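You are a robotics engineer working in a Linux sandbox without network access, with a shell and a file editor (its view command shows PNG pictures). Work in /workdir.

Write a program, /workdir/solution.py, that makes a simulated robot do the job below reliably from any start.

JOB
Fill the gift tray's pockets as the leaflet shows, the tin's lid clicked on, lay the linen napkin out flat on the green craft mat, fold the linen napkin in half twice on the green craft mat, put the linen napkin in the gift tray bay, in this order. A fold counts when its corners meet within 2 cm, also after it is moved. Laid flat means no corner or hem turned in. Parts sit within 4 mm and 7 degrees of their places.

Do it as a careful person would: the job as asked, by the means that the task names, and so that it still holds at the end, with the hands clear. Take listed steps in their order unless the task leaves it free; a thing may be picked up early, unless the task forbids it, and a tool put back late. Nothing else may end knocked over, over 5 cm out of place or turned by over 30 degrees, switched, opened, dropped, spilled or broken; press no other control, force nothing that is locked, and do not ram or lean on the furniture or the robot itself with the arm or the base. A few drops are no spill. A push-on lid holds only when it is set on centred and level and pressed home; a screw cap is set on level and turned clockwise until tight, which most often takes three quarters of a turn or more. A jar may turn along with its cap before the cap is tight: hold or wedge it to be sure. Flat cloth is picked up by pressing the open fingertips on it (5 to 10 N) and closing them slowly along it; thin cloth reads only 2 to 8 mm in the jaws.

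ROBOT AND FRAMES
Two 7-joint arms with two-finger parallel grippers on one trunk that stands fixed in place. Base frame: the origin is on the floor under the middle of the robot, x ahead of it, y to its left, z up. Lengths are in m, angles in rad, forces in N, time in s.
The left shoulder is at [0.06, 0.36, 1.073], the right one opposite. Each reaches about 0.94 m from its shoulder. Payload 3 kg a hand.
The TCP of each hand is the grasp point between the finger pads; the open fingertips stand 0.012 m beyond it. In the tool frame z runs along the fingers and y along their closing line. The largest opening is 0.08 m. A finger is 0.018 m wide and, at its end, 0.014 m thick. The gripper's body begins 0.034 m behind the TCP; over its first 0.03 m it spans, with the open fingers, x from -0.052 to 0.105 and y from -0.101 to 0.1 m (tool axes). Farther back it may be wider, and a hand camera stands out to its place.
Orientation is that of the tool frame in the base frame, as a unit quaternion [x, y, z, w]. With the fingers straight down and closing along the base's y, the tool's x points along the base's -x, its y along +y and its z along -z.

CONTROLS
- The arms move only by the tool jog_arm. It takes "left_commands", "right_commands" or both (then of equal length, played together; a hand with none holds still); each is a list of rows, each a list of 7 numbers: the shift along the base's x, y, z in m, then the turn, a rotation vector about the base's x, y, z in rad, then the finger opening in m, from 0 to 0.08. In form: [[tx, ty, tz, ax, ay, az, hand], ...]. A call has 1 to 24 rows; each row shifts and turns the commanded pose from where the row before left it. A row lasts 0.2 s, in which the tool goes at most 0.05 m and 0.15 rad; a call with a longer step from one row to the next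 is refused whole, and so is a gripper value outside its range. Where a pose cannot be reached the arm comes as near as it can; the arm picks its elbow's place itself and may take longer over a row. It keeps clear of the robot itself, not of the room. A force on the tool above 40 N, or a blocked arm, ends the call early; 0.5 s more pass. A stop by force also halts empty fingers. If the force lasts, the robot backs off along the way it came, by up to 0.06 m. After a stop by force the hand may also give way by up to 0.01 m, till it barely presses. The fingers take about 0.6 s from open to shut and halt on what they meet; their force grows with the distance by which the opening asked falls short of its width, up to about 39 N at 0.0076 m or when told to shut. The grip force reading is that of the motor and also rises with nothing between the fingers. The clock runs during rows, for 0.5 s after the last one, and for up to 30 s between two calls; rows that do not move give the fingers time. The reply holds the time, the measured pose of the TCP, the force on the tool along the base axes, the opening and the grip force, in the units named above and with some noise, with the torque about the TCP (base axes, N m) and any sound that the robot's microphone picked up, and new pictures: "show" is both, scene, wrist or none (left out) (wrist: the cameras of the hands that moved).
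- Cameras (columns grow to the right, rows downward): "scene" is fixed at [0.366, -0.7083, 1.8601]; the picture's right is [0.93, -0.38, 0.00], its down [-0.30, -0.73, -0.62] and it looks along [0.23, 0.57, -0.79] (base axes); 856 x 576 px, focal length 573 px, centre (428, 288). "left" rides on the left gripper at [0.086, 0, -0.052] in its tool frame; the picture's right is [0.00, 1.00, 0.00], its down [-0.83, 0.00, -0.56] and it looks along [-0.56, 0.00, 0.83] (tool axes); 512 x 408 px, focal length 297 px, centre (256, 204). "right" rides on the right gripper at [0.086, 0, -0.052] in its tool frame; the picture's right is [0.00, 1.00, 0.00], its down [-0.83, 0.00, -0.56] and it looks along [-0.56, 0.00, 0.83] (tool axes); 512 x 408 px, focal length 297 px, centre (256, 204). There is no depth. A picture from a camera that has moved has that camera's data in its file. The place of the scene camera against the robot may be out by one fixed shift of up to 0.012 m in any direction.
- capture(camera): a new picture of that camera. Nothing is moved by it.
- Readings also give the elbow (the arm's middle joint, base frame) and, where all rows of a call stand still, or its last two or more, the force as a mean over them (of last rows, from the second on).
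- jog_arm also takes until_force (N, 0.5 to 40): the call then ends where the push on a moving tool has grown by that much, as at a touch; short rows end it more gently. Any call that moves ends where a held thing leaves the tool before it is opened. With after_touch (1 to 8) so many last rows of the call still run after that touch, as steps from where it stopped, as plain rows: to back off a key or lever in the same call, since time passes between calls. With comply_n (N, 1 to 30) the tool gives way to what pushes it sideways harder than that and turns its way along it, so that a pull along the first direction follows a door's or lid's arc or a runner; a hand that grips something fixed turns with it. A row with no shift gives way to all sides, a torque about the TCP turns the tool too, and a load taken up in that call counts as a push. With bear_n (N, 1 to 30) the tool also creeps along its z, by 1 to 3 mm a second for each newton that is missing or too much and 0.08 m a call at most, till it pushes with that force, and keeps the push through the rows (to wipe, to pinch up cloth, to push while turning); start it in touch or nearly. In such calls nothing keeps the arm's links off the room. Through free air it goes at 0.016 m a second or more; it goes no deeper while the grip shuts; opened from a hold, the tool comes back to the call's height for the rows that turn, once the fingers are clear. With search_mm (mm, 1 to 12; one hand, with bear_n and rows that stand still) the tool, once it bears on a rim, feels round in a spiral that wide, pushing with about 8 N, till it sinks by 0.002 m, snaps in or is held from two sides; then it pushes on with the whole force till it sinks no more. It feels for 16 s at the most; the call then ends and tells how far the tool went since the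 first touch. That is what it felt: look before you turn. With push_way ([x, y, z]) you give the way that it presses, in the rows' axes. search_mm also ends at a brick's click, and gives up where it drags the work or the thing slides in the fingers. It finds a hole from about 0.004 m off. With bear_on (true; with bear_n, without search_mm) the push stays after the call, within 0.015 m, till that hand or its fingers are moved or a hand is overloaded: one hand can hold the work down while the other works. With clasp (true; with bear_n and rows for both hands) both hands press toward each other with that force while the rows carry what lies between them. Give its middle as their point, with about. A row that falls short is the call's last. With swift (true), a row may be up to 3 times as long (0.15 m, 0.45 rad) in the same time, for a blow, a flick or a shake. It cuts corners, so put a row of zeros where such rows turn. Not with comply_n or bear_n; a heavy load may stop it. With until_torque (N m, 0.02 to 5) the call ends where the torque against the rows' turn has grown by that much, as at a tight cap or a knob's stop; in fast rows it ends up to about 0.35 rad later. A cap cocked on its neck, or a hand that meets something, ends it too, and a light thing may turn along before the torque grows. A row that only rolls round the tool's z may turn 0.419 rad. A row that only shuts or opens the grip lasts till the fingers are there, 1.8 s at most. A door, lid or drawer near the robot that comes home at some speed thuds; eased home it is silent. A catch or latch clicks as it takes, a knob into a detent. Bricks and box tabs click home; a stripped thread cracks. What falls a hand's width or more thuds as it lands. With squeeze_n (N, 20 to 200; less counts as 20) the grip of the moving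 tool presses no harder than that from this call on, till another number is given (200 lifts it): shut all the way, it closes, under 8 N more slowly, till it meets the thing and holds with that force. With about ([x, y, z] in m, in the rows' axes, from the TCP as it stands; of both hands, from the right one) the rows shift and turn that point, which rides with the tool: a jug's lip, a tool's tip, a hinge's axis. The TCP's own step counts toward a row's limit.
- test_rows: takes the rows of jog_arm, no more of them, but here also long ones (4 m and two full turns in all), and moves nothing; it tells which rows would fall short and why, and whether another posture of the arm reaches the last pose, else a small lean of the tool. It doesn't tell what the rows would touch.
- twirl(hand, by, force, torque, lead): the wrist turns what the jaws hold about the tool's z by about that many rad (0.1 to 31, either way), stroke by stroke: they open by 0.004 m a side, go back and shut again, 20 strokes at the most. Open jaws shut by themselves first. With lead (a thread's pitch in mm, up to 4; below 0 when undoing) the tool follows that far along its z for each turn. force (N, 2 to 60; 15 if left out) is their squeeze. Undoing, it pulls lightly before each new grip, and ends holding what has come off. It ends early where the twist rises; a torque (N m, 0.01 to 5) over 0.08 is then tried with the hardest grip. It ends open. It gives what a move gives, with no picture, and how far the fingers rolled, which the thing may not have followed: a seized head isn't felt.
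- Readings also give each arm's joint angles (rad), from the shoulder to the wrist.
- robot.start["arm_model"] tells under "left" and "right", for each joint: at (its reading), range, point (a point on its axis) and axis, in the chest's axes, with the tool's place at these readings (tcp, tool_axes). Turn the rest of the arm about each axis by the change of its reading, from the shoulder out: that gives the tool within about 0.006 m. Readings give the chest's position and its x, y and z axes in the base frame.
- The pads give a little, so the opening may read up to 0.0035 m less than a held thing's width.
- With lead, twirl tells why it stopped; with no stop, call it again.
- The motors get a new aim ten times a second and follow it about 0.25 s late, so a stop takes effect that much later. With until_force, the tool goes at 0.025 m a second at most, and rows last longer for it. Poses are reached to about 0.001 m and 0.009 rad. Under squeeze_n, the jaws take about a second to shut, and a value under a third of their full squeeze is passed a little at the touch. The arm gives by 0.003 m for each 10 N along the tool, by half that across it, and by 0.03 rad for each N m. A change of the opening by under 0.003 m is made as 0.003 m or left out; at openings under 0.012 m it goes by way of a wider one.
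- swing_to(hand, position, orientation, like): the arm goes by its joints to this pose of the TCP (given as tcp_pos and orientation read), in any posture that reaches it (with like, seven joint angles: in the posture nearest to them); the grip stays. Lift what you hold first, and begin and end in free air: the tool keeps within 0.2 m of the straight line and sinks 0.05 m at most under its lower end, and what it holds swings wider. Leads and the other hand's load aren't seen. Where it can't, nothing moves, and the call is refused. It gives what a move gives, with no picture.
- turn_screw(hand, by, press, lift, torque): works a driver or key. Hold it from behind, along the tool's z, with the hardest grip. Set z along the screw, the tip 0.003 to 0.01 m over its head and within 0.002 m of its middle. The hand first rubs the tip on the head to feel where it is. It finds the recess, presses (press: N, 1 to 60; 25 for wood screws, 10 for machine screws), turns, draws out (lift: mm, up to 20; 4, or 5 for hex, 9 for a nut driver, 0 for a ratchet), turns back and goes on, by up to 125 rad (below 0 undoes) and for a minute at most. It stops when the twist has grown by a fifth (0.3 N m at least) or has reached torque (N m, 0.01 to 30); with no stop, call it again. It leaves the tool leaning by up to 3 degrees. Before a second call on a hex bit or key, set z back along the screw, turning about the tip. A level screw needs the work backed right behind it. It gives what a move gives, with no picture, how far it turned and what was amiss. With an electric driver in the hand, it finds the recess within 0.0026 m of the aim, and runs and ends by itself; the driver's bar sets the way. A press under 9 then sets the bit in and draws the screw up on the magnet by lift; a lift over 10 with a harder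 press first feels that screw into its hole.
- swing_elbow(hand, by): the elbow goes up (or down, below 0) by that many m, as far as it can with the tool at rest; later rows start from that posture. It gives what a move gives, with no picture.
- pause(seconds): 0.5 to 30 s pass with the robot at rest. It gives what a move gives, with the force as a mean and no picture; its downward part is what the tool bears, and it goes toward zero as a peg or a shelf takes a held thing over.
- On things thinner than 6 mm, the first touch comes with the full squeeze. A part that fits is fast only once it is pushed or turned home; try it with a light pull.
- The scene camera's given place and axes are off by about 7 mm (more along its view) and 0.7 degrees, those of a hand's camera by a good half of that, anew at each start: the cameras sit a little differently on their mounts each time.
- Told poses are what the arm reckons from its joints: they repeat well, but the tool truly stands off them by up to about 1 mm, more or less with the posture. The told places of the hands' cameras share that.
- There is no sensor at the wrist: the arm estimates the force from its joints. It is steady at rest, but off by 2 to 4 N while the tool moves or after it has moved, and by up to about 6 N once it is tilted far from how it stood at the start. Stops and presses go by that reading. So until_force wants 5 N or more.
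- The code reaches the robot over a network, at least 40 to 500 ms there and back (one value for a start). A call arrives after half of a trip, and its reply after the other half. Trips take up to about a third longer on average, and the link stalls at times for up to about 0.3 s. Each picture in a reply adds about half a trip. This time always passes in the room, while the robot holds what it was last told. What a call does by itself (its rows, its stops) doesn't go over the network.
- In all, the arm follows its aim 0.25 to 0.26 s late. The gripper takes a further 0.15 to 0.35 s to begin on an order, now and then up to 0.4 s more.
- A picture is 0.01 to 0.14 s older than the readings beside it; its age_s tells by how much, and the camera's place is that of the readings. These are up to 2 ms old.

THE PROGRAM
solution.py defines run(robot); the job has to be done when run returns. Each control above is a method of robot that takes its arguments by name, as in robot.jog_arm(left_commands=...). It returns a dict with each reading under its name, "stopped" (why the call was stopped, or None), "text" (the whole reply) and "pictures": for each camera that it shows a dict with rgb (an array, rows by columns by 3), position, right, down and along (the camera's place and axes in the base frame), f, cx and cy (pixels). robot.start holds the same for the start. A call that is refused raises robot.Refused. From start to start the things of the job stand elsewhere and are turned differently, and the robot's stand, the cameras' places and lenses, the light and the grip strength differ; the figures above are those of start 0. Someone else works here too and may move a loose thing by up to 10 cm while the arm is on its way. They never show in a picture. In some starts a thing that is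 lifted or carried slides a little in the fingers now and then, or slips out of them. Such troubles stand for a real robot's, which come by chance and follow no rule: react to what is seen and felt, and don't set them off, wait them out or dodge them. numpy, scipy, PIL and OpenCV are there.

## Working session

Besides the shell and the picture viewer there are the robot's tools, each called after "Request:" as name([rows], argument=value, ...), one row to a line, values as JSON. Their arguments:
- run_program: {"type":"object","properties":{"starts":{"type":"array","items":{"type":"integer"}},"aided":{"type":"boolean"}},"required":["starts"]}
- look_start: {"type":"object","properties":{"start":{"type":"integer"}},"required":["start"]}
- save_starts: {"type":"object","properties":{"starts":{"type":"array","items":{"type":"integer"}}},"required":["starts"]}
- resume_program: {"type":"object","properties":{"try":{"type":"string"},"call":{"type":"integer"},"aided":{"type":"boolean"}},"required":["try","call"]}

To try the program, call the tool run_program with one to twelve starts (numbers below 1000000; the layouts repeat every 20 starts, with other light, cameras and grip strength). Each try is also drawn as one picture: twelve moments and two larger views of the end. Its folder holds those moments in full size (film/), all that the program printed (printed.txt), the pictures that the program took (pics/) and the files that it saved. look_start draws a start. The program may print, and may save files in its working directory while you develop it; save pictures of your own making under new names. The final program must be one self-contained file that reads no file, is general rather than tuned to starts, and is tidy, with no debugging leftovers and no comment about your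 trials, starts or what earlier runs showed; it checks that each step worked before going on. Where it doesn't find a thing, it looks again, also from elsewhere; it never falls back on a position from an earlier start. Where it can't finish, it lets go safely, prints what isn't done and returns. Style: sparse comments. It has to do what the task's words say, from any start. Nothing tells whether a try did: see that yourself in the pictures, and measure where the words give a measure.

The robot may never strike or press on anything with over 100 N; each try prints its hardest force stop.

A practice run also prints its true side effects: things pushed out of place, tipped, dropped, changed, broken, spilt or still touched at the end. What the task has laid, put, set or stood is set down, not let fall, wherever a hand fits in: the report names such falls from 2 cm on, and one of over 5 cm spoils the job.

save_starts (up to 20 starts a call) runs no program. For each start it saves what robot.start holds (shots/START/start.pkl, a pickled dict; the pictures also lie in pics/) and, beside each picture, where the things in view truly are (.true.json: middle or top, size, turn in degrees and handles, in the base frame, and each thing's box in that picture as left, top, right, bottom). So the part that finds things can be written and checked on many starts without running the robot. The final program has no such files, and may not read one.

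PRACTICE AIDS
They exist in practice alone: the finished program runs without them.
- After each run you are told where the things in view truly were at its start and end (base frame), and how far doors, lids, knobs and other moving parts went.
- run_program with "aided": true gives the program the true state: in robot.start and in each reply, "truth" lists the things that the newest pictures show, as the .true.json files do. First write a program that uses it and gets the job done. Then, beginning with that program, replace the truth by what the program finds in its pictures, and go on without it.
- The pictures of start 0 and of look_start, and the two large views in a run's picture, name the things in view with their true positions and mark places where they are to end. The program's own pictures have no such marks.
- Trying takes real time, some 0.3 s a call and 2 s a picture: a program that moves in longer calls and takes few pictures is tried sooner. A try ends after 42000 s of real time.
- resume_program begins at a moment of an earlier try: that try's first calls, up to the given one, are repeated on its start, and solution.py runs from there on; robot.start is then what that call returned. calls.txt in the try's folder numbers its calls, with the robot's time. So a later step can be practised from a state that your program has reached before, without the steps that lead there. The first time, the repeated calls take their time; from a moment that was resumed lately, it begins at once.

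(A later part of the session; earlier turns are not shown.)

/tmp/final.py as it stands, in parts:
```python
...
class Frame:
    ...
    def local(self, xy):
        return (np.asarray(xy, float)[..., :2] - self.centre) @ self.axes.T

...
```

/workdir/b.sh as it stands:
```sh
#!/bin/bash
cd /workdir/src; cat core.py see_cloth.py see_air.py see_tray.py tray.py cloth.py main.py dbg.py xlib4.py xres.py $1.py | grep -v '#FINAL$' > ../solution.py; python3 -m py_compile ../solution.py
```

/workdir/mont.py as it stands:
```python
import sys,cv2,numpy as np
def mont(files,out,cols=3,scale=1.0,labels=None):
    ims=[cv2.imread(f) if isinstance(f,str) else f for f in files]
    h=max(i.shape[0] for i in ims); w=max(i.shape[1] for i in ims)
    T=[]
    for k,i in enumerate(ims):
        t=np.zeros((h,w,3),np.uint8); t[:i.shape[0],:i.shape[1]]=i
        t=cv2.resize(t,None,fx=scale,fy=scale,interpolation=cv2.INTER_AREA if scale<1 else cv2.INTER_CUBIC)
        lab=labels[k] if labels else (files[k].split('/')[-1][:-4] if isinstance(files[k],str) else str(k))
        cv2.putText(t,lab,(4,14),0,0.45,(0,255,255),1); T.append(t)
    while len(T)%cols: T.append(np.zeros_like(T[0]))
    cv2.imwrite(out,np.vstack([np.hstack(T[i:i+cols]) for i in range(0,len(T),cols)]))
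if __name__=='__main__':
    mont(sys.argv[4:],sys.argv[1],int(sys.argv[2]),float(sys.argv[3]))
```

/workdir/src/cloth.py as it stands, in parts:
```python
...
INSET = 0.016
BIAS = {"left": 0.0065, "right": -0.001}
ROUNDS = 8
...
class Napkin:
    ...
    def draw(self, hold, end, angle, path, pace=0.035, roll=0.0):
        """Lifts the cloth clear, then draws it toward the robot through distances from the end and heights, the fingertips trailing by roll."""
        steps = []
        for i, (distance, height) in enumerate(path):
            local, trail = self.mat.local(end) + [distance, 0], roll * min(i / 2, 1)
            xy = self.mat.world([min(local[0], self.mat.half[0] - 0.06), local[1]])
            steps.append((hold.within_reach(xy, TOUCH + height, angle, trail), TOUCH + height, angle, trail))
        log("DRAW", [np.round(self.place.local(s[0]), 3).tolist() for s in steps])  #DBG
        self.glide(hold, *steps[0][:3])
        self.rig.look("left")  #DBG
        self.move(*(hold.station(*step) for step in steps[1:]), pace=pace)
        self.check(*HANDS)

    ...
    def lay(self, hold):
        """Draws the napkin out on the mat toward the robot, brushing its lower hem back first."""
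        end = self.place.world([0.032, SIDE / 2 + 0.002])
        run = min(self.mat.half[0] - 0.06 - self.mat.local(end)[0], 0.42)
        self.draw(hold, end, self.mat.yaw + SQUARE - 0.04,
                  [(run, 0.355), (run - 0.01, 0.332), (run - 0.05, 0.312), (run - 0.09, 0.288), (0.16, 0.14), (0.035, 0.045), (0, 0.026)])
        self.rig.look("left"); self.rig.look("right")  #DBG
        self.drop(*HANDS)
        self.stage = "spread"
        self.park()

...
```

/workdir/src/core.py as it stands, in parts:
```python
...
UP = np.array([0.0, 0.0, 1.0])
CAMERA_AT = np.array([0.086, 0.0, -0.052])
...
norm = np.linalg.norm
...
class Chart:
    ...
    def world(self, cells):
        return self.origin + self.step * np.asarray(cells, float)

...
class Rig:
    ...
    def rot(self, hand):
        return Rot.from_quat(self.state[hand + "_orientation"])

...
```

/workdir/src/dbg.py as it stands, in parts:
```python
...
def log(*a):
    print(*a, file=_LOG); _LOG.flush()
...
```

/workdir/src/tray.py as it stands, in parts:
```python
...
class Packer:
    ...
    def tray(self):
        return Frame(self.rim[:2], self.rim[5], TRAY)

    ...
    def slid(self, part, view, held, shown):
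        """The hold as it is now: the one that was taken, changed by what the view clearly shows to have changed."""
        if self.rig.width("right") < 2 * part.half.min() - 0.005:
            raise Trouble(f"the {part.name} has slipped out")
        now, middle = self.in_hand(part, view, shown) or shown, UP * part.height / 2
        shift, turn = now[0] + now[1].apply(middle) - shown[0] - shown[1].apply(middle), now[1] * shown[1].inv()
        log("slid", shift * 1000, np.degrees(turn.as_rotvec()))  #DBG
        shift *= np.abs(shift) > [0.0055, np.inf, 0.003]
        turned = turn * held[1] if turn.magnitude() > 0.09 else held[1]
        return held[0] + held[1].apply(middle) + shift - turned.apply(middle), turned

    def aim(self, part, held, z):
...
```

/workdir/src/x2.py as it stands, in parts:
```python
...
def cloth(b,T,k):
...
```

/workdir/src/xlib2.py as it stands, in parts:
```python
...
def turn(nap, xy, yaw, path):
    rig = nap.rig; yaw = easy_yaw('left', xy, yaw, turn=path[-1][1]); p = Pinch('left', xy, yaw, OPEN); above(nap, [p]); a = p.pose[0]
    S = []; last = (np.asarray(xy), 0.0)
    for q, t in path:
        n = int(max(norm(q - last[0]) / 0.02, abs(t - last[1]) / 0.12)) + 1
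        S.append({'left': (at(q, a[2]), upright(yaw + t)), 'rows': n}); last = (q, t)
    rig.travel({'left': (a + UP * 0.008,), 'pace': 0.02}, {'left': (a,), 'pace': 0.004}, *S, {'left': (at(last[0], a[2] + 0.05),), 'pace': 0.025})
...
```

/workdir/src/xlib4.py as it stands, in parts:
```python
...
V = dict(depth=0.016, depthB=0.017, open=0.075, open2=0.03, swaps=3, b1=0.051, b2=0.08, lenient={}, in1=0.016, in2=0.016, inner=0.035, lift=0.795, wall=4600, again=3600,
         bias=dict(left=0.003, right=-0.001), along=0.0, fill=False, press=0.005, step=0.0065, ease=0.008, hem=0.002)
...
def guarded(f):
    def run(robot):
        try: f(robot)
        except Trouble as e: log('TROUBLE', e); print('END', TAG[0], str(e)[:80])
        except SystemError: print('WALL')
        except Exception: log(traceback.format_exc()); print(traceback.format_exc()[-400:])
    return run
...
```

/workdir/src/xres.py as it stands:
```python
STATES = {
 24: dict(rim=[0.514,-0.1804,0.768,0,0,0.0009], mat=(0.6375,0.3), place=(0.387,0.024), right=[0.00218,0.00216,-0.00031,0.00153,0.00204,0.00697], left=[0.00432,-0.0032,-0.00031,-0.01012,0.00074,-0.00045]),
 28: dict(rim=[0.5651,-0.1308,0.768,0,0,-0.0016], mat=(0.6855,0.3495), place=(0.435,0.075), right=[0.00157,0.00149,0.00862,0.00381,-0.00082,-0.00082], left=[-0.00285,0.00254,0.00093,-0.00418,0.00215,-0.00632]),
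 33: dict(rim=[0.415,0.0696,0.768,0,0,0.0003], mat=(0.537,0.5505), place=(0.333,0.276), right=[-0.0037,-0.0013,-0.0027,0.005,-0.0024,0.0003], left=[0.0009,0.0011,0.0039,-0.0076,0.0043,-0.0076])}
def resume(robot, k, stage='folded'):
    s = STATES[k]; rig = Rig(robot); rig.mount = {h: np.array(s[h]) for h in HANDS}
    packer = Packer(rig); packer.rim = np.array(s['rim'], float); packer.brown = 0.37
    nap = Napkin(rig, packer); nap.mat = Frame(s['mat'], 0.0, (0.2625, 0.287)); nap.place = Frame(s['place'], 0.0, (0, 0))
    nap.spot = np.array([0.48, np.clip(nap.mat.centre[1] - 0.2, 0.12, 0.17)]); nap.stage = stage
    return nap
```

View /workdir/v/a.png

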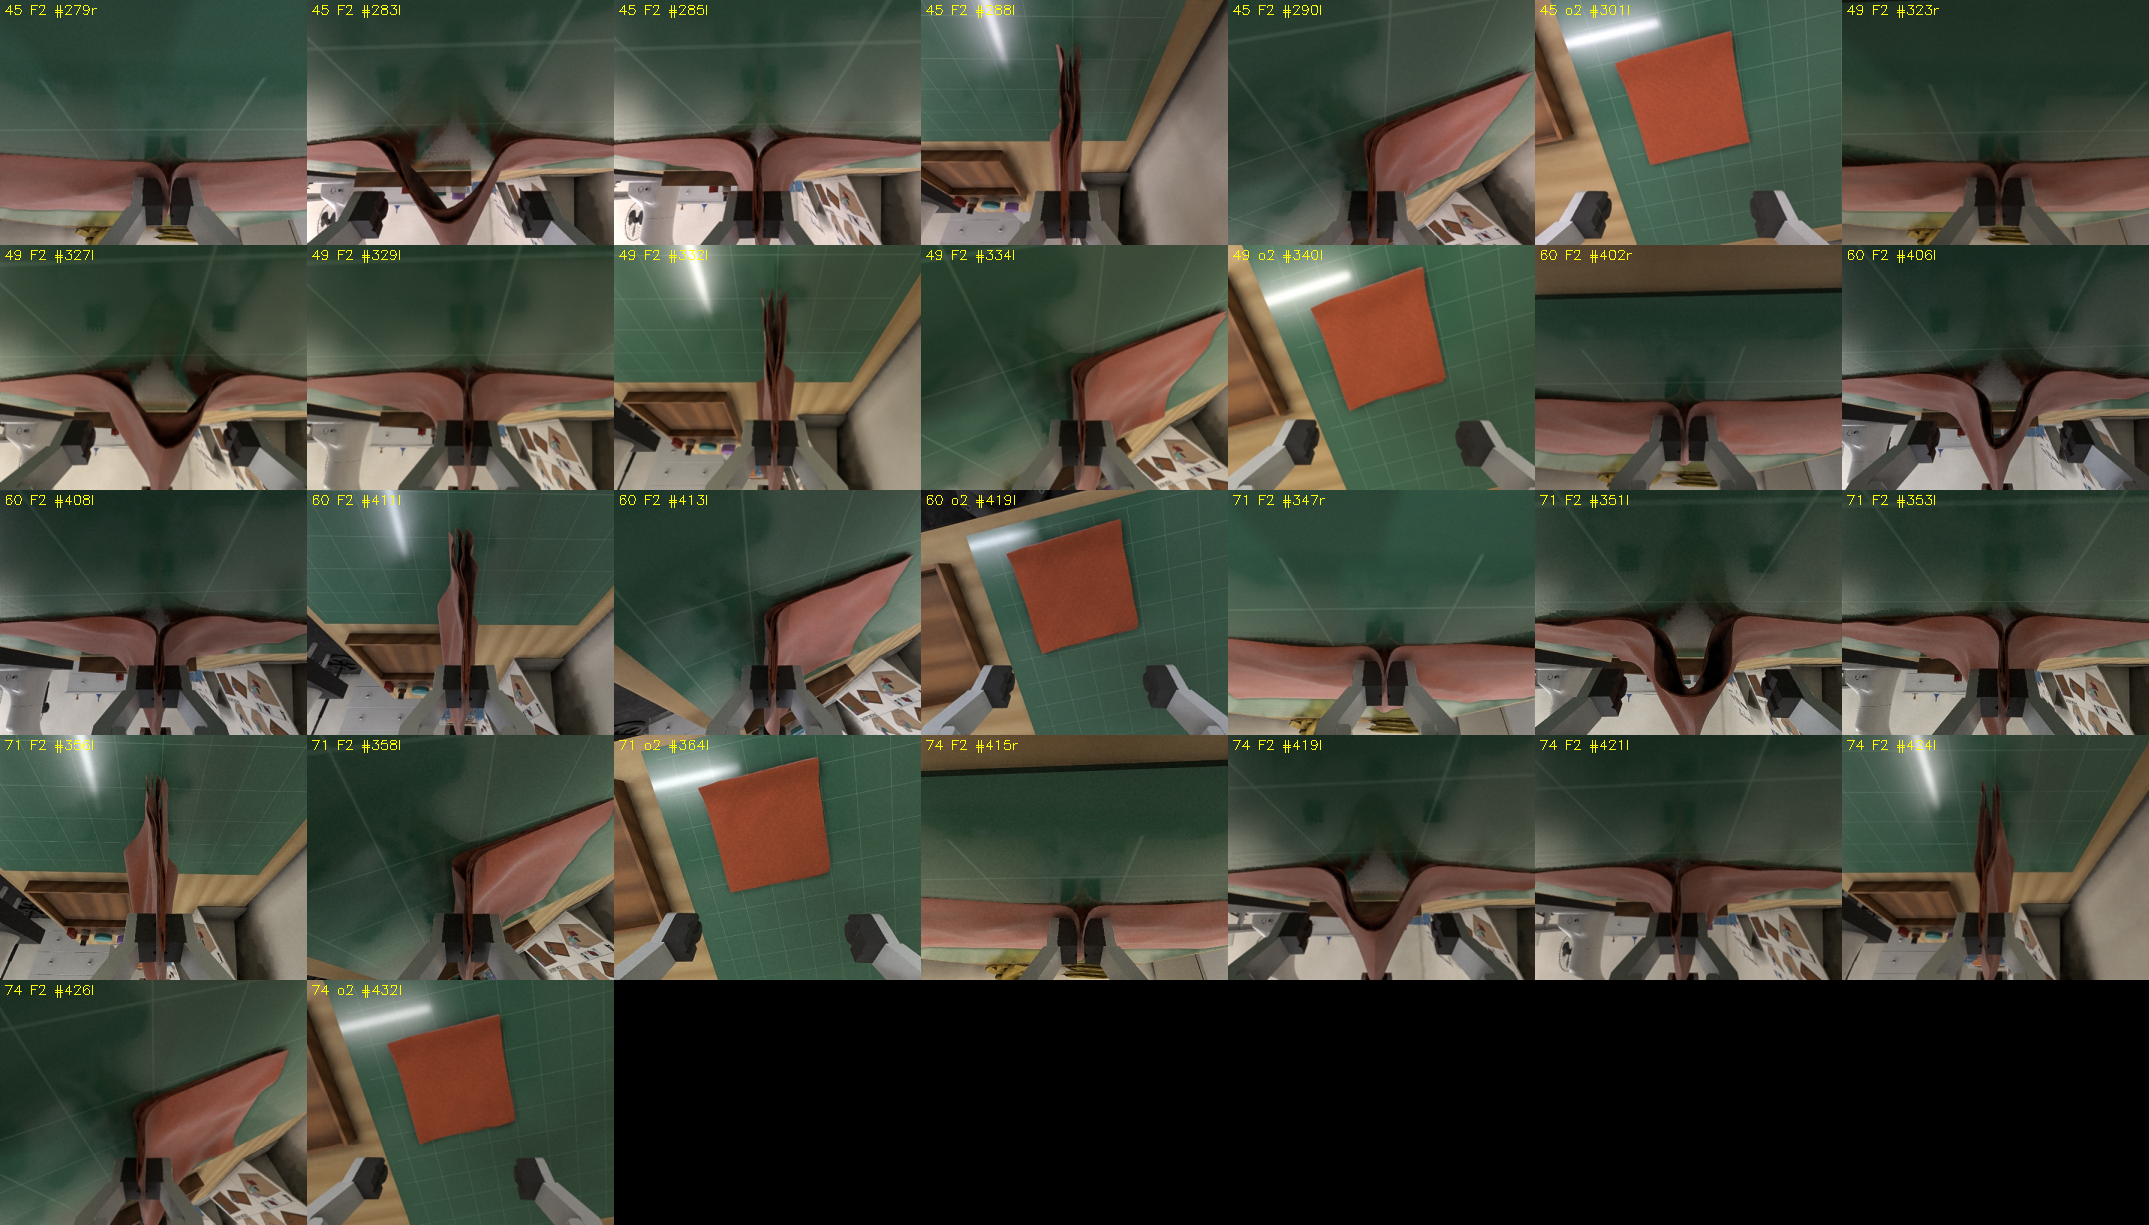

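```bash
cd /workdir; for r in runs/053*; do echo "${r#runs/053_start}: $(tr '\n' ' ' < $r/printed.txt | sed 's/.*filled//' | cut -c1-420)"; done; cat src/see_cloth.py src/see_air.py
```

```text
60:  | .b19b18=98 =98 o1:13- | ..b18=99 =100 o1:3+ w46/40 o2:12+ C o3:5+ DONE@4926 
61:  | ..b18=97 =99 =99 o1:6+ w35/40 o2:13+ C o3:11+ DONE@3971 
63:  | .b17=92 =97 =97 =97 | .b17=88 | .b17=96 =98 =98 =98 =98 o1:19- | ..b19=92 =89 | WALL 
64:  | .b18=97 =100 o1:23- | .b16=98 =98 =98 o1:10+ w37/40 o2:13+ o3:12+ DONE@3902 
65:  | ...b18!lay stopped in row 2 (left hand): the force ; | .b18=96 =99 =100 o1:8+ w41/40 o2:15+ C o3:9+ DONE@5278 
66:  | ..b20=88 =99 =98 o1:33- | ..b23b26..!B corner came free; | .WALL 
68:  | .b22b22.b19=51 =51 | .b19b15=97 =98 o1:18- | .b19b19...!B corner came free; | WALL 
69:  | .b25.b20=81 | .b20b18=88 =100 o1:8+ w34/28 o2:17+ C o3:11+ DONE@4833 
70:  | .b0...b23=35 =35 | .b19b17=94 =100 =100 =100 | ..b0b18=96 =100 o1:33- Stopped: wall. Not done: laying out, folding and stowing the napkin. 
71:  | .b16=98 =100 o1:11- | .b18=98 =98 o1:7+ w39/30 o2:17+ C o3:12+ DONE@4157 
73:  | .b19b19.b19=83 =75 | .b19b17=98 =100 o1:9+ w38/36 o2:13+ o3:8+ DONE@4573 
74:  | .b22.b0.b19=94 =98 o1:6+ w33/41 o2:19+ C o3:18+ DONE@4730 


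# ---------------------------------------------------------------- seeing the mat and the napkin

MAT = 0.742
SIDE = 0.335
CORNERS = np.array([(-1, -1), (1, -1), (1, 1), (-1, 1)])


def redness(rgb):
    light = np.log(cv2.GaussianBlur(rgb.astype(np.float32), (0, 0), 0.8) + 4)
    return light[..., 0] - light[..., 1]


def grown(mask, by):
    return cv2.dilate(mask.astype(np.uint8), cv2.getStructuringElement(cv2.MORPH_ELLIPSE, (2 * by + 1,) * 2)) > 0


def biggest(mask, weight=None):
    labels, count = ndimage.label(mask)
    if not count:
        return mask
    return labels == 1 + np.argmax(ndimage.sum(mask if weight is None else weight, labels, range(1, count + 1)))


class Frame:
    """A level rectangle: local x points away from the robot, local y to its left."""

    def __init__(self, centre, yaw, half):
        self.centre, self.yaw, self.half = np.asarray(centre, float), yaw, np.asarray(half, float)
        self.axes = np.array([heading(yaw), across(heading(yaw))])

    def local(self, xy):
        return (np.asarray(xy, float)[..., :2] - self.centre) @ self.axes.T

    def world(self, xy):
        return self.centre + np.asarray(xy, float) @ self.axes

    def holds(self, xy, margin=0.0):
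        return np.all(np.abs(self.local(xy)) <= self.half - margin, axis=-1)


def enclosing(points):
    """The smallest Frame round the points."""
    yaw = wrap(np.radians(cv2.minAreaRect(np.float32(points) * 1000)[2]), np.pi / 2)
    turned = Frame((0, 0), yaw, (0, 0))
    low, high = turned.local(points).min(0), turned.local(points).max(0)
    return Frame(turned.world((low + high) / 2), yaw, (high - low) / 2)


def depth_in(polygon, xy):
    return cv2.pointPolygonTest(np.float32(polygon * 1000), (float(xy[0]) * 1000, float(xy[1]) * 1000), True) / 1000


def green_area(views):
    chart = Chart((0.7, 0.3), np.array([0.55, 0.75]), 0.003)
    green = sum(chart.draw(v, np.float32((redness(v.rgb) < -0.17) & (v.rgb[..., 1] > 0.97 * v.rgb[..., 2])), MAT) for v in views)
    green = biggest(ndimage.binary_opening(green > 0.5, iterations=2))
    return enclosing(chart.xy[green]) if green.sum() > 1000 else None


def napkin_pixels(view, mat, brown):
    red = redness(view.rgb)
    sure = ndimage.binary_opening(red > brown + 0.18, iterations=1)
    if sure.sum() < 150:
        return None
    level = np.median(red[biggest(sure)])
    sure = ndimage.binary_opening(red > level - 0.17, iterations=1)
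    grid = np.stack(np.meshgrid(np.arange(view.size[0]), np.arange(view.size[1])), -1)
    over_mat = mat.holds(view.on_plane(grid, MAT), 0.012)
    mask = sure | (over_mat & (red > level - 0.55)) | (grown(sure, 2) & (red > level - 0.28))
    return ndimage.binary_fill_holes(biggest(mask, sure))


class Outline:
    """The napkin's outline on a level plane, in steps of 2 mm."""
    STEP = 0.002

    def __init__(self, view, mask, z):
        contour = max(cv2.findContours(cv2.resize(mask.astype(np.uint8), None, fx=2, fy=2, interpolation=cv2.INTER_NEAREST),
                                       cv2.RETR_EXTERNAL, cv2.CHAIN_APPROX_NONE)[0], key=len)[:, 0]
        cut = grown(view.clear < 1, 2)[contour[:, 1] // 2, contour[:, 0] // 2]
        pixels = ndimage.gaussian_filter1d((contour - 0.5) / 2, 2.0, axis=0, mode="wrap")
        points = view.on_plane(pixels, z)[:, :2]
        away = norm(points - view.pos[:2], axis=1)
        points = view.pos[:2] + (points - view.pos[:2]) * np.minimum(1, 0.9 / away)[:, None]
        path = np.r_[0, np.cumsum(norm(np.diff(points, axis=0), axis=1))]
        marks = np.arange(0, path[-1], self.STEP)
        self.points = np.stack([np.interp(marks, path, points[:, i]) for i in (0, 1)], 1)
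        self.seen = np.interp(marks, path, 1.0 * (cut | (away > 0.9))) < 0.01
        moments = cv2.moments(np.float32(self.points * 1000))
        self.area = moments["m00"] / 1e6
        self.centre = np.array([moments["m10"], moments["m01"]]) / max(moments["m00"], 1) / 1000
        self.quad = quad = self.quadrangle()
        self.sides = norm(quad - np.roll(quad, 1, 0), axis=1)
        self.skew = norm(quad[1] - quad[3]) - norm(quad[0] - quad[2])
        self.turn = bearing(quad[1] + quad[2] - quad[0] - quad[3])
        self.dent = max(abs(depth_in(quad, p)) for p in self.points)
        self.blunt = norm(self.points - quad[:, None], axis=2).min(1)

    def core(self, depth):
        """The places that lie this far inside the outline, or as far as any does."""
        places = Chart(self.centre, 0.2, 0.006).xy.reshape(-1, 2)
        depths = np.array([depth_in(self.points, xy) for xy in places])
        return places[depths >= min(depth, depths.max())]

    def quadrangle(self):
        """The corners of the four lines that fit the outline: near right, far right, far left, near left."""
        box = enclosing(self.points)
        local, lines = box.local(self.points), []
        for axis, side in ((1, -1), (0, 1), (1, 1), (0, -1)):
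            points = self.points[(np.abs(local[:, 1 - axis]) < 0.85 * box.half[1 - axis]) & (side * local[:, axis] > box.half[axis] - 0.035)]
            if len(points) < 20:
                return box.world(box.half * CORNERS)
            vx, vy, x, y = cv2.fitLine(np.float32(points * 1000), cv2.DIST_L1, 0, 0.01, 0.001).ravel()
            lines.append(np.cross([x / 1000, y / 1000, 1], [vx, vy, 0]))
        crossings = np.cross(np.roll(lines, 1, 0), lines)
        return crossings[:, :2] / crossings[:, 2:]

    def is_oblong(self, length, width, dent, blunt):
        """Whether the sides along x and along y lie within these bounds, straight and with sharp corners."""
        low, high = np.array([width, length] * 2).T
        return bool(np.all((low <= self.sides) & (self.sides <= high)) and self.dent <= dent and self.blunt.max() <= blunt)


# ---------------------------------------------------------------- seeing the napkin hang

PINK = np.array([1.0, -1.5, 0.5])


class Screen:
    """A view redrawn on an upright plane that faces the camera; columns run to the right, rows downward."""
    STEP = 0.001

    def __init__(self, view, top, depth):
        self.view, self.top = view, np.asarray(top, float)
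        self.way = bearing(self.top - view.pos)
        self.axes = np.array([at(-across(heading(self.way)), 0), -UP])
        self.half = int(0.15 / self.STEP)
        cells = np.stack(np.meshgrid(np.arange(2 * self.half + 1), np.arange(depth / self.STEP)), -1)
        pixels = view.project(self.world(cells))
        self.light, self.clear = view.sample(view.light, pixels), view.sample(view.clear, pixels) > 0.99
        red = cv2.GaussianBlur(np.float32(self.light @ PINK), (0, 0), 1.2) - np.quantile(view.light[:200] @ PINK, 0.35)
        sure = biggest(ndimage.binary_opening(self.clear & (red > 0.33), iterations=2))
        faint = ndimage.binary_opening(red > 0.08) & ~grown(sure, 4)
        self.cloth = biggest(self.clear & grown(sure, 60) & ((red > 0.16) | faint | ((red > 0.08) & (red > 0.45 * ndimage.maximum_filter(red, 5)))), sure)

    def world(self, cells):
        return self.top + (np.asarray(cells, float) - [self.half, 0]) * self.STEP @ self.axes

    def cell(self, point):
        ray, normal = point - self.view.pos, at(heading(self.way), 0)
        point = self.view.pos + ray * ((self.top - self.view.pos) @ normal) / (ray @ normal)
        return self.axes @ (point - self.top) / self.STEP + [self.half, 0]

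    def lowest(self):
        """The lowest point of the cloth and the cloth's width 2.5 cm above it, or None."""
        rows, columns = np.nonzero(self.cloth)
        if len(rows) < 400:
            return None
        tip = np.array([columns[rows >= rows.max() - 1].mean(), rows.max()])
        return self.world(tip), self.STEP * np.sum((rows == rows.max() - 25) & (np.abs(columns - tip[0]) < 50))

    def hems(self):
        """The lower edges of the hanging layers, as cells from left to right: they are lit above and shaded or empty below."""
        body = ndimage.binary_fill_holes(ndimage.binary_closing(np.pad(self.cloth, 4, "edge"), iterations=3)[4:-4, 4:-4])
        inside = ndimage.distance_transform_edt(body)
        down, right = np.where(inside > 2.5, np.gradient(cv2.GaussianBlur(self.light[..., 0], (0, 0), 1.1)),
                               np.gradient(cv2.GaussianBlur(np.float32(body), (0, 0), 1.3) / 2))
        edge = (-down > 0.022) & (-down > 0.75 * np.abs(right)) & (down == ndimage.minimum_filter1d(down, 5, 0)) & ~grown(~self.clear, 3)
        labels, count = ndimage.label(grown(edge, 2))
        hems = []
        for label in range(1, count + 1):
            rows, columns = np.nonzero(edge & (labels == label))
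            if np.ptp(columns) >= 9 and -down[rows, columns].min() > 0.045:
                hems.append(np.array([[c, rows[columns == c].min()] for c in np.unique(columns)], float))
        return hems, inside * self.STEP

    def flaps(self):
        """Corners at which a lower edge begins, the likeliest first: place, direction of the edge, depth in the outline."""
        hems, inside = self.hems()
        found = []
        for hem in hems:
            top = int(np.argmin(ndimage.gaussian_filter1d(hem[:, 1], 2, mode="nearest")))
            runs = [hem, hem[::-1]]
            if min(hem[0, 1], hem[-1, 1]) > hem[top, 1] + 4 and 9 < top < len(hem) - 10:
                runs = [hem[top:], hem[top::-1]]
            for run in runs:
                near = run[norm(run - run[0], axis=1) < 26]
                way = unit([1, np.polyfit(*near[len(near) // 6:].T, 1)[0]]) * np.sign(run[-1, 0] - run[0, 0]) if len(near) > 6 else -UP[1:]
                if way[1] > -0.2:
                    tip = run[0] - way
                    found.append((self.world(tip), way @ self.axes, inside[int(run[0, 1]), int(run[0, 0])]))
        return sorted(found, key=lambda f: -f[0][2] - min(f[2], 0.008))


def crossing(screens, points):
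    """The point nearest to the rays through points on the screens, and the worst miss."""
    rays = [(s.view.pos, np.eye(3) - np.outer(*[unit(p - s.view.pos)] * 2)) for s, p in zip(screens, points)]
    point = np.linalg.solve(sum(m for _, m in rays), sum(m @ eye for eye, m in rays))
    return point, max(norm(m @ (point - eye)) for eye, m in rays)


def hanging_tip(screens):
    """The lowest tip of the cloth and the bearing along which it lies, or None."""
    found = [(s, *low) for s in screens if (low := s.lowest())]
    if len(found) < 2:
        return None
    tip, _ = crossing([f[0] for f in found], [f[1] for f in found])
    tip[2] = min(s.view.pos[2] + (p - s.view.pos)[2] * norm((tip - s.view.pos)[:2]) / norm((p - s.view.pos)[:2]) for s, p, _ in found)
    ways, widths = np.array([(bearing(tip - s.view.pos), width) for s, _, width in found]).T
    log("widths", widths * 1000)  #DBG
    planes = np.radians(np.arange(0, 180, 5))
    shown = np.hypot(np.abs(np.sin(ways - planes[:, None])), 0.2)
    size = np.clip(shown @ widths / np.sum(shown ** 2, 1), 0.042, 0.062)
    return tip, planes[np.argmin(norm(shown * size[:, None] - widths, axis=1))]


def outer_corner(screens):
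    """The corner of the outermost flap, the way its lower hem runs and the side on which that lies, or None."""
    best, found = -np.inf, None
    for picks in itertools.product(*[s.flaps()[:3] + [None] for s in screens]):
        used = [(s, *pick) for s, pick in zip(screens, picks) if pick]
        sides = {np.sign(hem @ s.axes[0]) for s, _, hem, _ in used}
        if len(used) < 2 or len(sides) > 1 or max(u[3] for u in used) < 0.004:
            continue
        tip, miss = crossing([u[0] for u in used], [u[1] for u in used])
        score = tip[2] + 0.012 * len(used) - 3 * miss
        if miss < 0.001 * len(used) and norm((tip - screens[0].top)[:2]) < 0.13 and score > best:
            normals = np.array([unit(np.cross(p - s.view.pos, hem)) for s, p, hem, _ in used])
            hems = np.array([at(heading(a) * np.cos(d), -np.sin(d)) for a in np.radians(np.arange(0, 360, 4)) for d in np.radians(np.arange(-8, 41, 2))])
            hems = hems[np.all([hems @ s.axes[0] * (hem @ s.axes[0]) > 0 for s, _, hem, _ in used], 0)]
            best, found = score, (tip, hems[np.argmin(norm(hems @ normals.T, axis=1))], sides.pop())
            log("corner", len(used), round(miss * 1000, 1), tip, np.degrees(bearing(found[1])).round(), found[2], [u[3] for u in used])  #DBG
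    return found
```

```bash
cd /workdir; for s in 70 63; do grep "^SHAPE o " runs/053_start$s/log.txt | sed 's/, /,/g' ; done; python3 tools.py '053_start70,053_start63' o 7 0.5
```

```text
SHAPE o [232,258,304,100] skew 71 dent 49.5 blunt [17,25,10,14] area 0.337 at [33,-60] open 0.35 true [189,243,0,244] 1 z [41,1,1,1] top 43
SHAPE o [234,251,298,115] skew 64 dent 57.9 blunt [17,22,21,18] area 0.338 at [35,-58] open 0.35 true [189,243,0,244] 1 z [41,1,1,1] top 43
SHAPE o [312,334,336,310] skew 10 dent 18.8 blunt [4,5,4,1] area 0.928 at [-1,30] open 0.94 true [300,334,333,331] 21 z [5,1,1,1] top 17
SHAPE o [331,335,338,322] skew -1 dent 13.0 blunt [4,3,3,1] area 0.978 at [-2,26] open 1.0 true [325,335,337,337] 8 z [5,1,1,1] top 15
SHAPE o [332,334,338,323] skew 0 dent 11.5 blunt [4,2,3,2] area 0.980 at [-2,26] open 1.0 true [326,336,338,337] 9 z [5,1,1,1] top 15
SHAPE o [332,333,338,325] skew 0 dent 10.6 blunt [4,3,3,1] area 0.983 at [-1,26] open 1.0 true [327,335,337,337] 10 z [5,1,1,1] top 14
SHAPE o [320,330,337,327] skew 13 dent 7.0 blunt [1,3,5,2] area 0.962 at [16,10] open 0.96 true [318,334,336,331] 13 z [5,1,1,1] top 15
SHAPE o [329,334,338,330] skew 6 dent 5.6 blunt [1,3,4,3] area 0.985 at [10,8] open 1.0 true [326,334,337,334] 5 z [6,1,1,1] top 12
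SHAPE o [316,338,311,316] skew 26 dent 16.9 blunt [1,7,12,1] area 0.907 at [-5,11] open 0.92 true [315,337,330,302] 23 z [1,0,4,1] top 26
SHAPE o [315,334,335,332] skew -19 dent 15.8 blunt [2,1,5,1] area 0.965 at [-1,0] open 0.97 true [334,338,335,324] -5 z [1,1,4,1] top 17
SHAPE o [315,332,333,333] skew -17 dent 15.6 blunt [3,2,6,0] area 0.961 at [0,2] open 0.97 true [332,337,333,326] -3 z [1,1,4,1] top 17
SHAPE o [315,333,333,332] skew -16 dent 14.9 blunt [2,2,5,0] area 0.960 at [0,2] open 0.97 true [331,337,333,325] -1 z [1,1,4,1] top 17
SHAPE o [333,337,324,309] skew 53 dent 49.5 blunt [0,9,62,9] area 0.881 at [17,2] open 0.88 true [331,335,288,226] 147 z [1,1,1,1] top 24
SHAPE o [325,325,322,328] skew 26 dent 7.5 blunt [2,3,1,1] area 0.945 at [-1,0] open 0.96 true [328,333,327,330] 21 z [1,-1,2,1] top 12
SHAPE o [333,327,334,329] skew -5 dent 5.1 blunt [4,2,0,2] area 0.978 at [-1,-1] open 0.98 true [332,335,336,333] -4 z [1,1,1,1] top 5
SHAPE o [333,327,334,329] skew -5 dent 5.0 blunt [4,2,1,1] area 0.978 at [-1,-1] open 0.98 true [332,335,336,333] -4 z [1,1,1,1] top 5
SHAPE o [333,328,332,330] skew -4 dent 8.4 blunt [10,3,1,1] area 0.974 at [-23,-27] open 0.98 true [333,336,335,334] -6 z [1,-1,1,1] top 5
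SHAPE o [333,330,332,328] skew -5 dent 4.4 blunt [3,3,0,1] area 0.978 at [-25,-27] open 0.98 true [333,336,335,334] -6 z [1,-1,1,1] top 5
SHAPE o [316,336,300,320] skew 35 dent 28.6 blunt [1,6,6,4] area 0.907 at [11,7] open 0.92 true [329,337,326,276] 36 z [1,2,1,1] top 31
SHAPE o [298,320,307,326] skew -24 dent 23.8 blunt [4,1,8,1] area 0.884 at [18,19] open 0.89 true [327,326,331,309] -33 z [1,2,1,1] top 17
```

View /workdir/v/a.png

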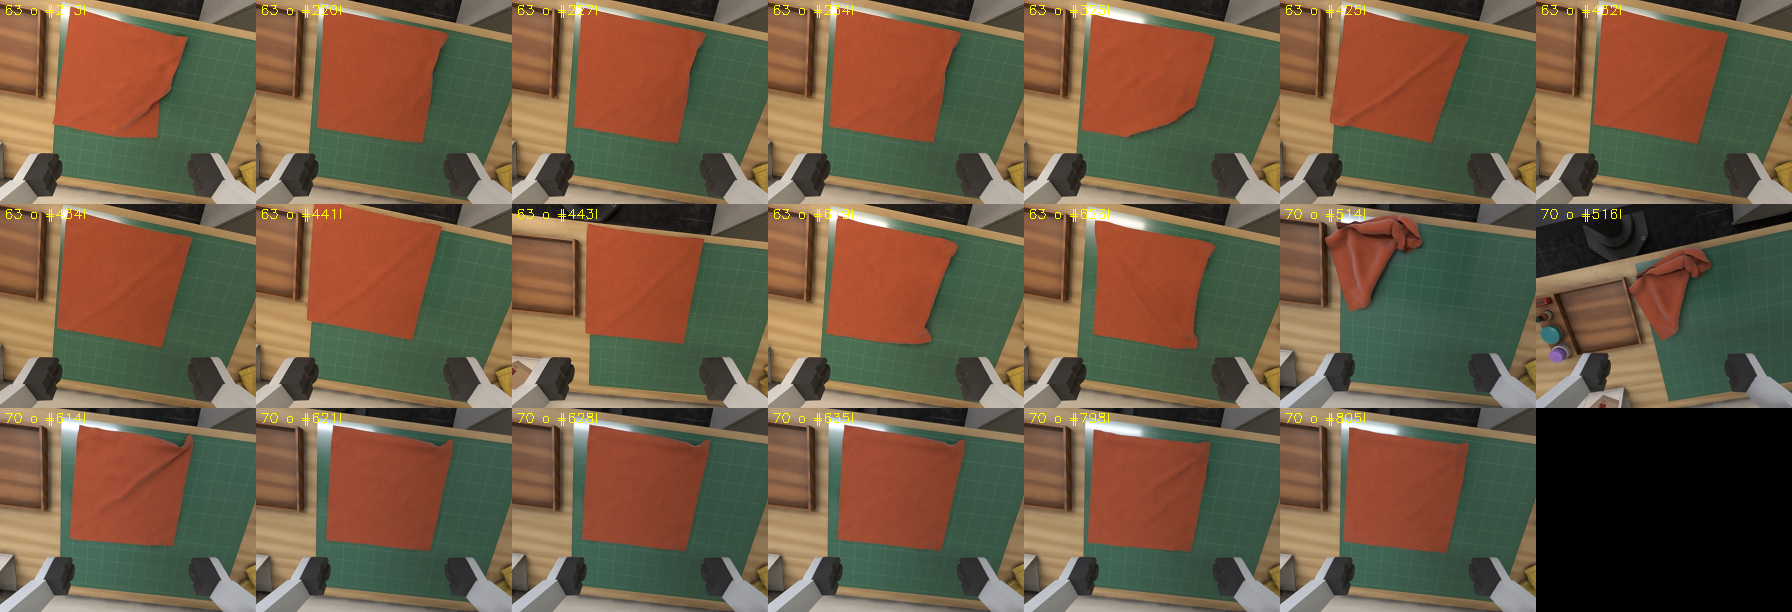

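```bash
cd /workdir; cp src/cloth.py src/cloth_v11.py; cp src/tray.py src/tray_v2.py; python3 - <<'E'
import re
p='src/cloth.py'; s=open(p).read()
def rep(a,b):
    global s
    assert s.count(a)==1,(a,s.count(a)); s=s.replace(a,b)
rep('BIAS = {"left": 0.0065, "right": -0.001}','BIAS = {"left": 0.0, "right": -0.002}')
rep('''            local, trail = self.mat.local(end) + [distance, 0], roll * min(i / 2, 1)
            xy = self.mat.world([min(local[0], self.mat.half[0] - 0.06), local[1]])
''','''            xy, trail = end + distance * self.mat.axes[0], roll * min(i / 2, 1)
''')
rep('run = min(self.mat.half[0] - 0.06 - self.mat.local(end)[0], 0.42)','run = min(self.mat.half[0] - 0.075 - self.mat.local(end)[0], 0.42)')
open(p,'w').write(s)
p='src/tray.py'; s=open(p).read()
rep('''        shift *= np.abs(shift) > [0.0055, np.inf, 0.003]
        turned = turn * held[1] if turn.magnitude() > 0.09 else held[1]
        return held[0] + held[1].apply(middle) + shift - turned.apply(middle), turned
''','''        down, line_of_sight = self.rig.rot("right").inv().apply(-UP), held[0] - CAMERA_AT
        sunk = min(shift @ down, np.linalg.solve(np.c_[down, line_of_sight][::2], shift[::2])[0])
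        turned = turn * held[1] if turn.magnitude() > 0.09 else held[1]
        return held[0] + held[1].apply(middle) + down * sunk * (sunk > 0.003) - turned.apply(middle), turned
''')
open(p,'w').write(s)
E
cat > src/x30.py <<'E'
V.update(fill=True, lenient={}, wall=8200, again=0); log(V)
run = guarded(run)
E
./b.sh x30; timeout 500 python3 mock.py 3 1 13 2>&1 | tail -8; python3 - <<'E'
import numpy as np
for lean in (-28,0,28):
    a=np.radians(lean); down=np.array([np.sin(a),np.cos(a)]); ray=np.array([-0.086,0.084]); print(lean,np.linalg.det(np.c_[down,ray])/np.linalg.norm(ray))
E
```

```text
start 3
filled | .b20b20.b20=100 =100 =100 =100 o1:139+ w30/30 o2:442+ C o3:442+ DONE@4  t 315
start 1
filled | .b20b20.b20=100 =100 o1:139+ w30/30   ! F2 right [ 0.405 -0.175  0.944] 0.228 -0.63
o2:442+ C o3:442+ DONE@3  t 297
start 13
filled | .b20b20.b20=100 =100 o1:139+ w30/30 o2:442+ C o3:442+ DONE@3  t 298
-28 0.30360133916419424
0 0.7153761792055299
28 0.9596780116720834
```

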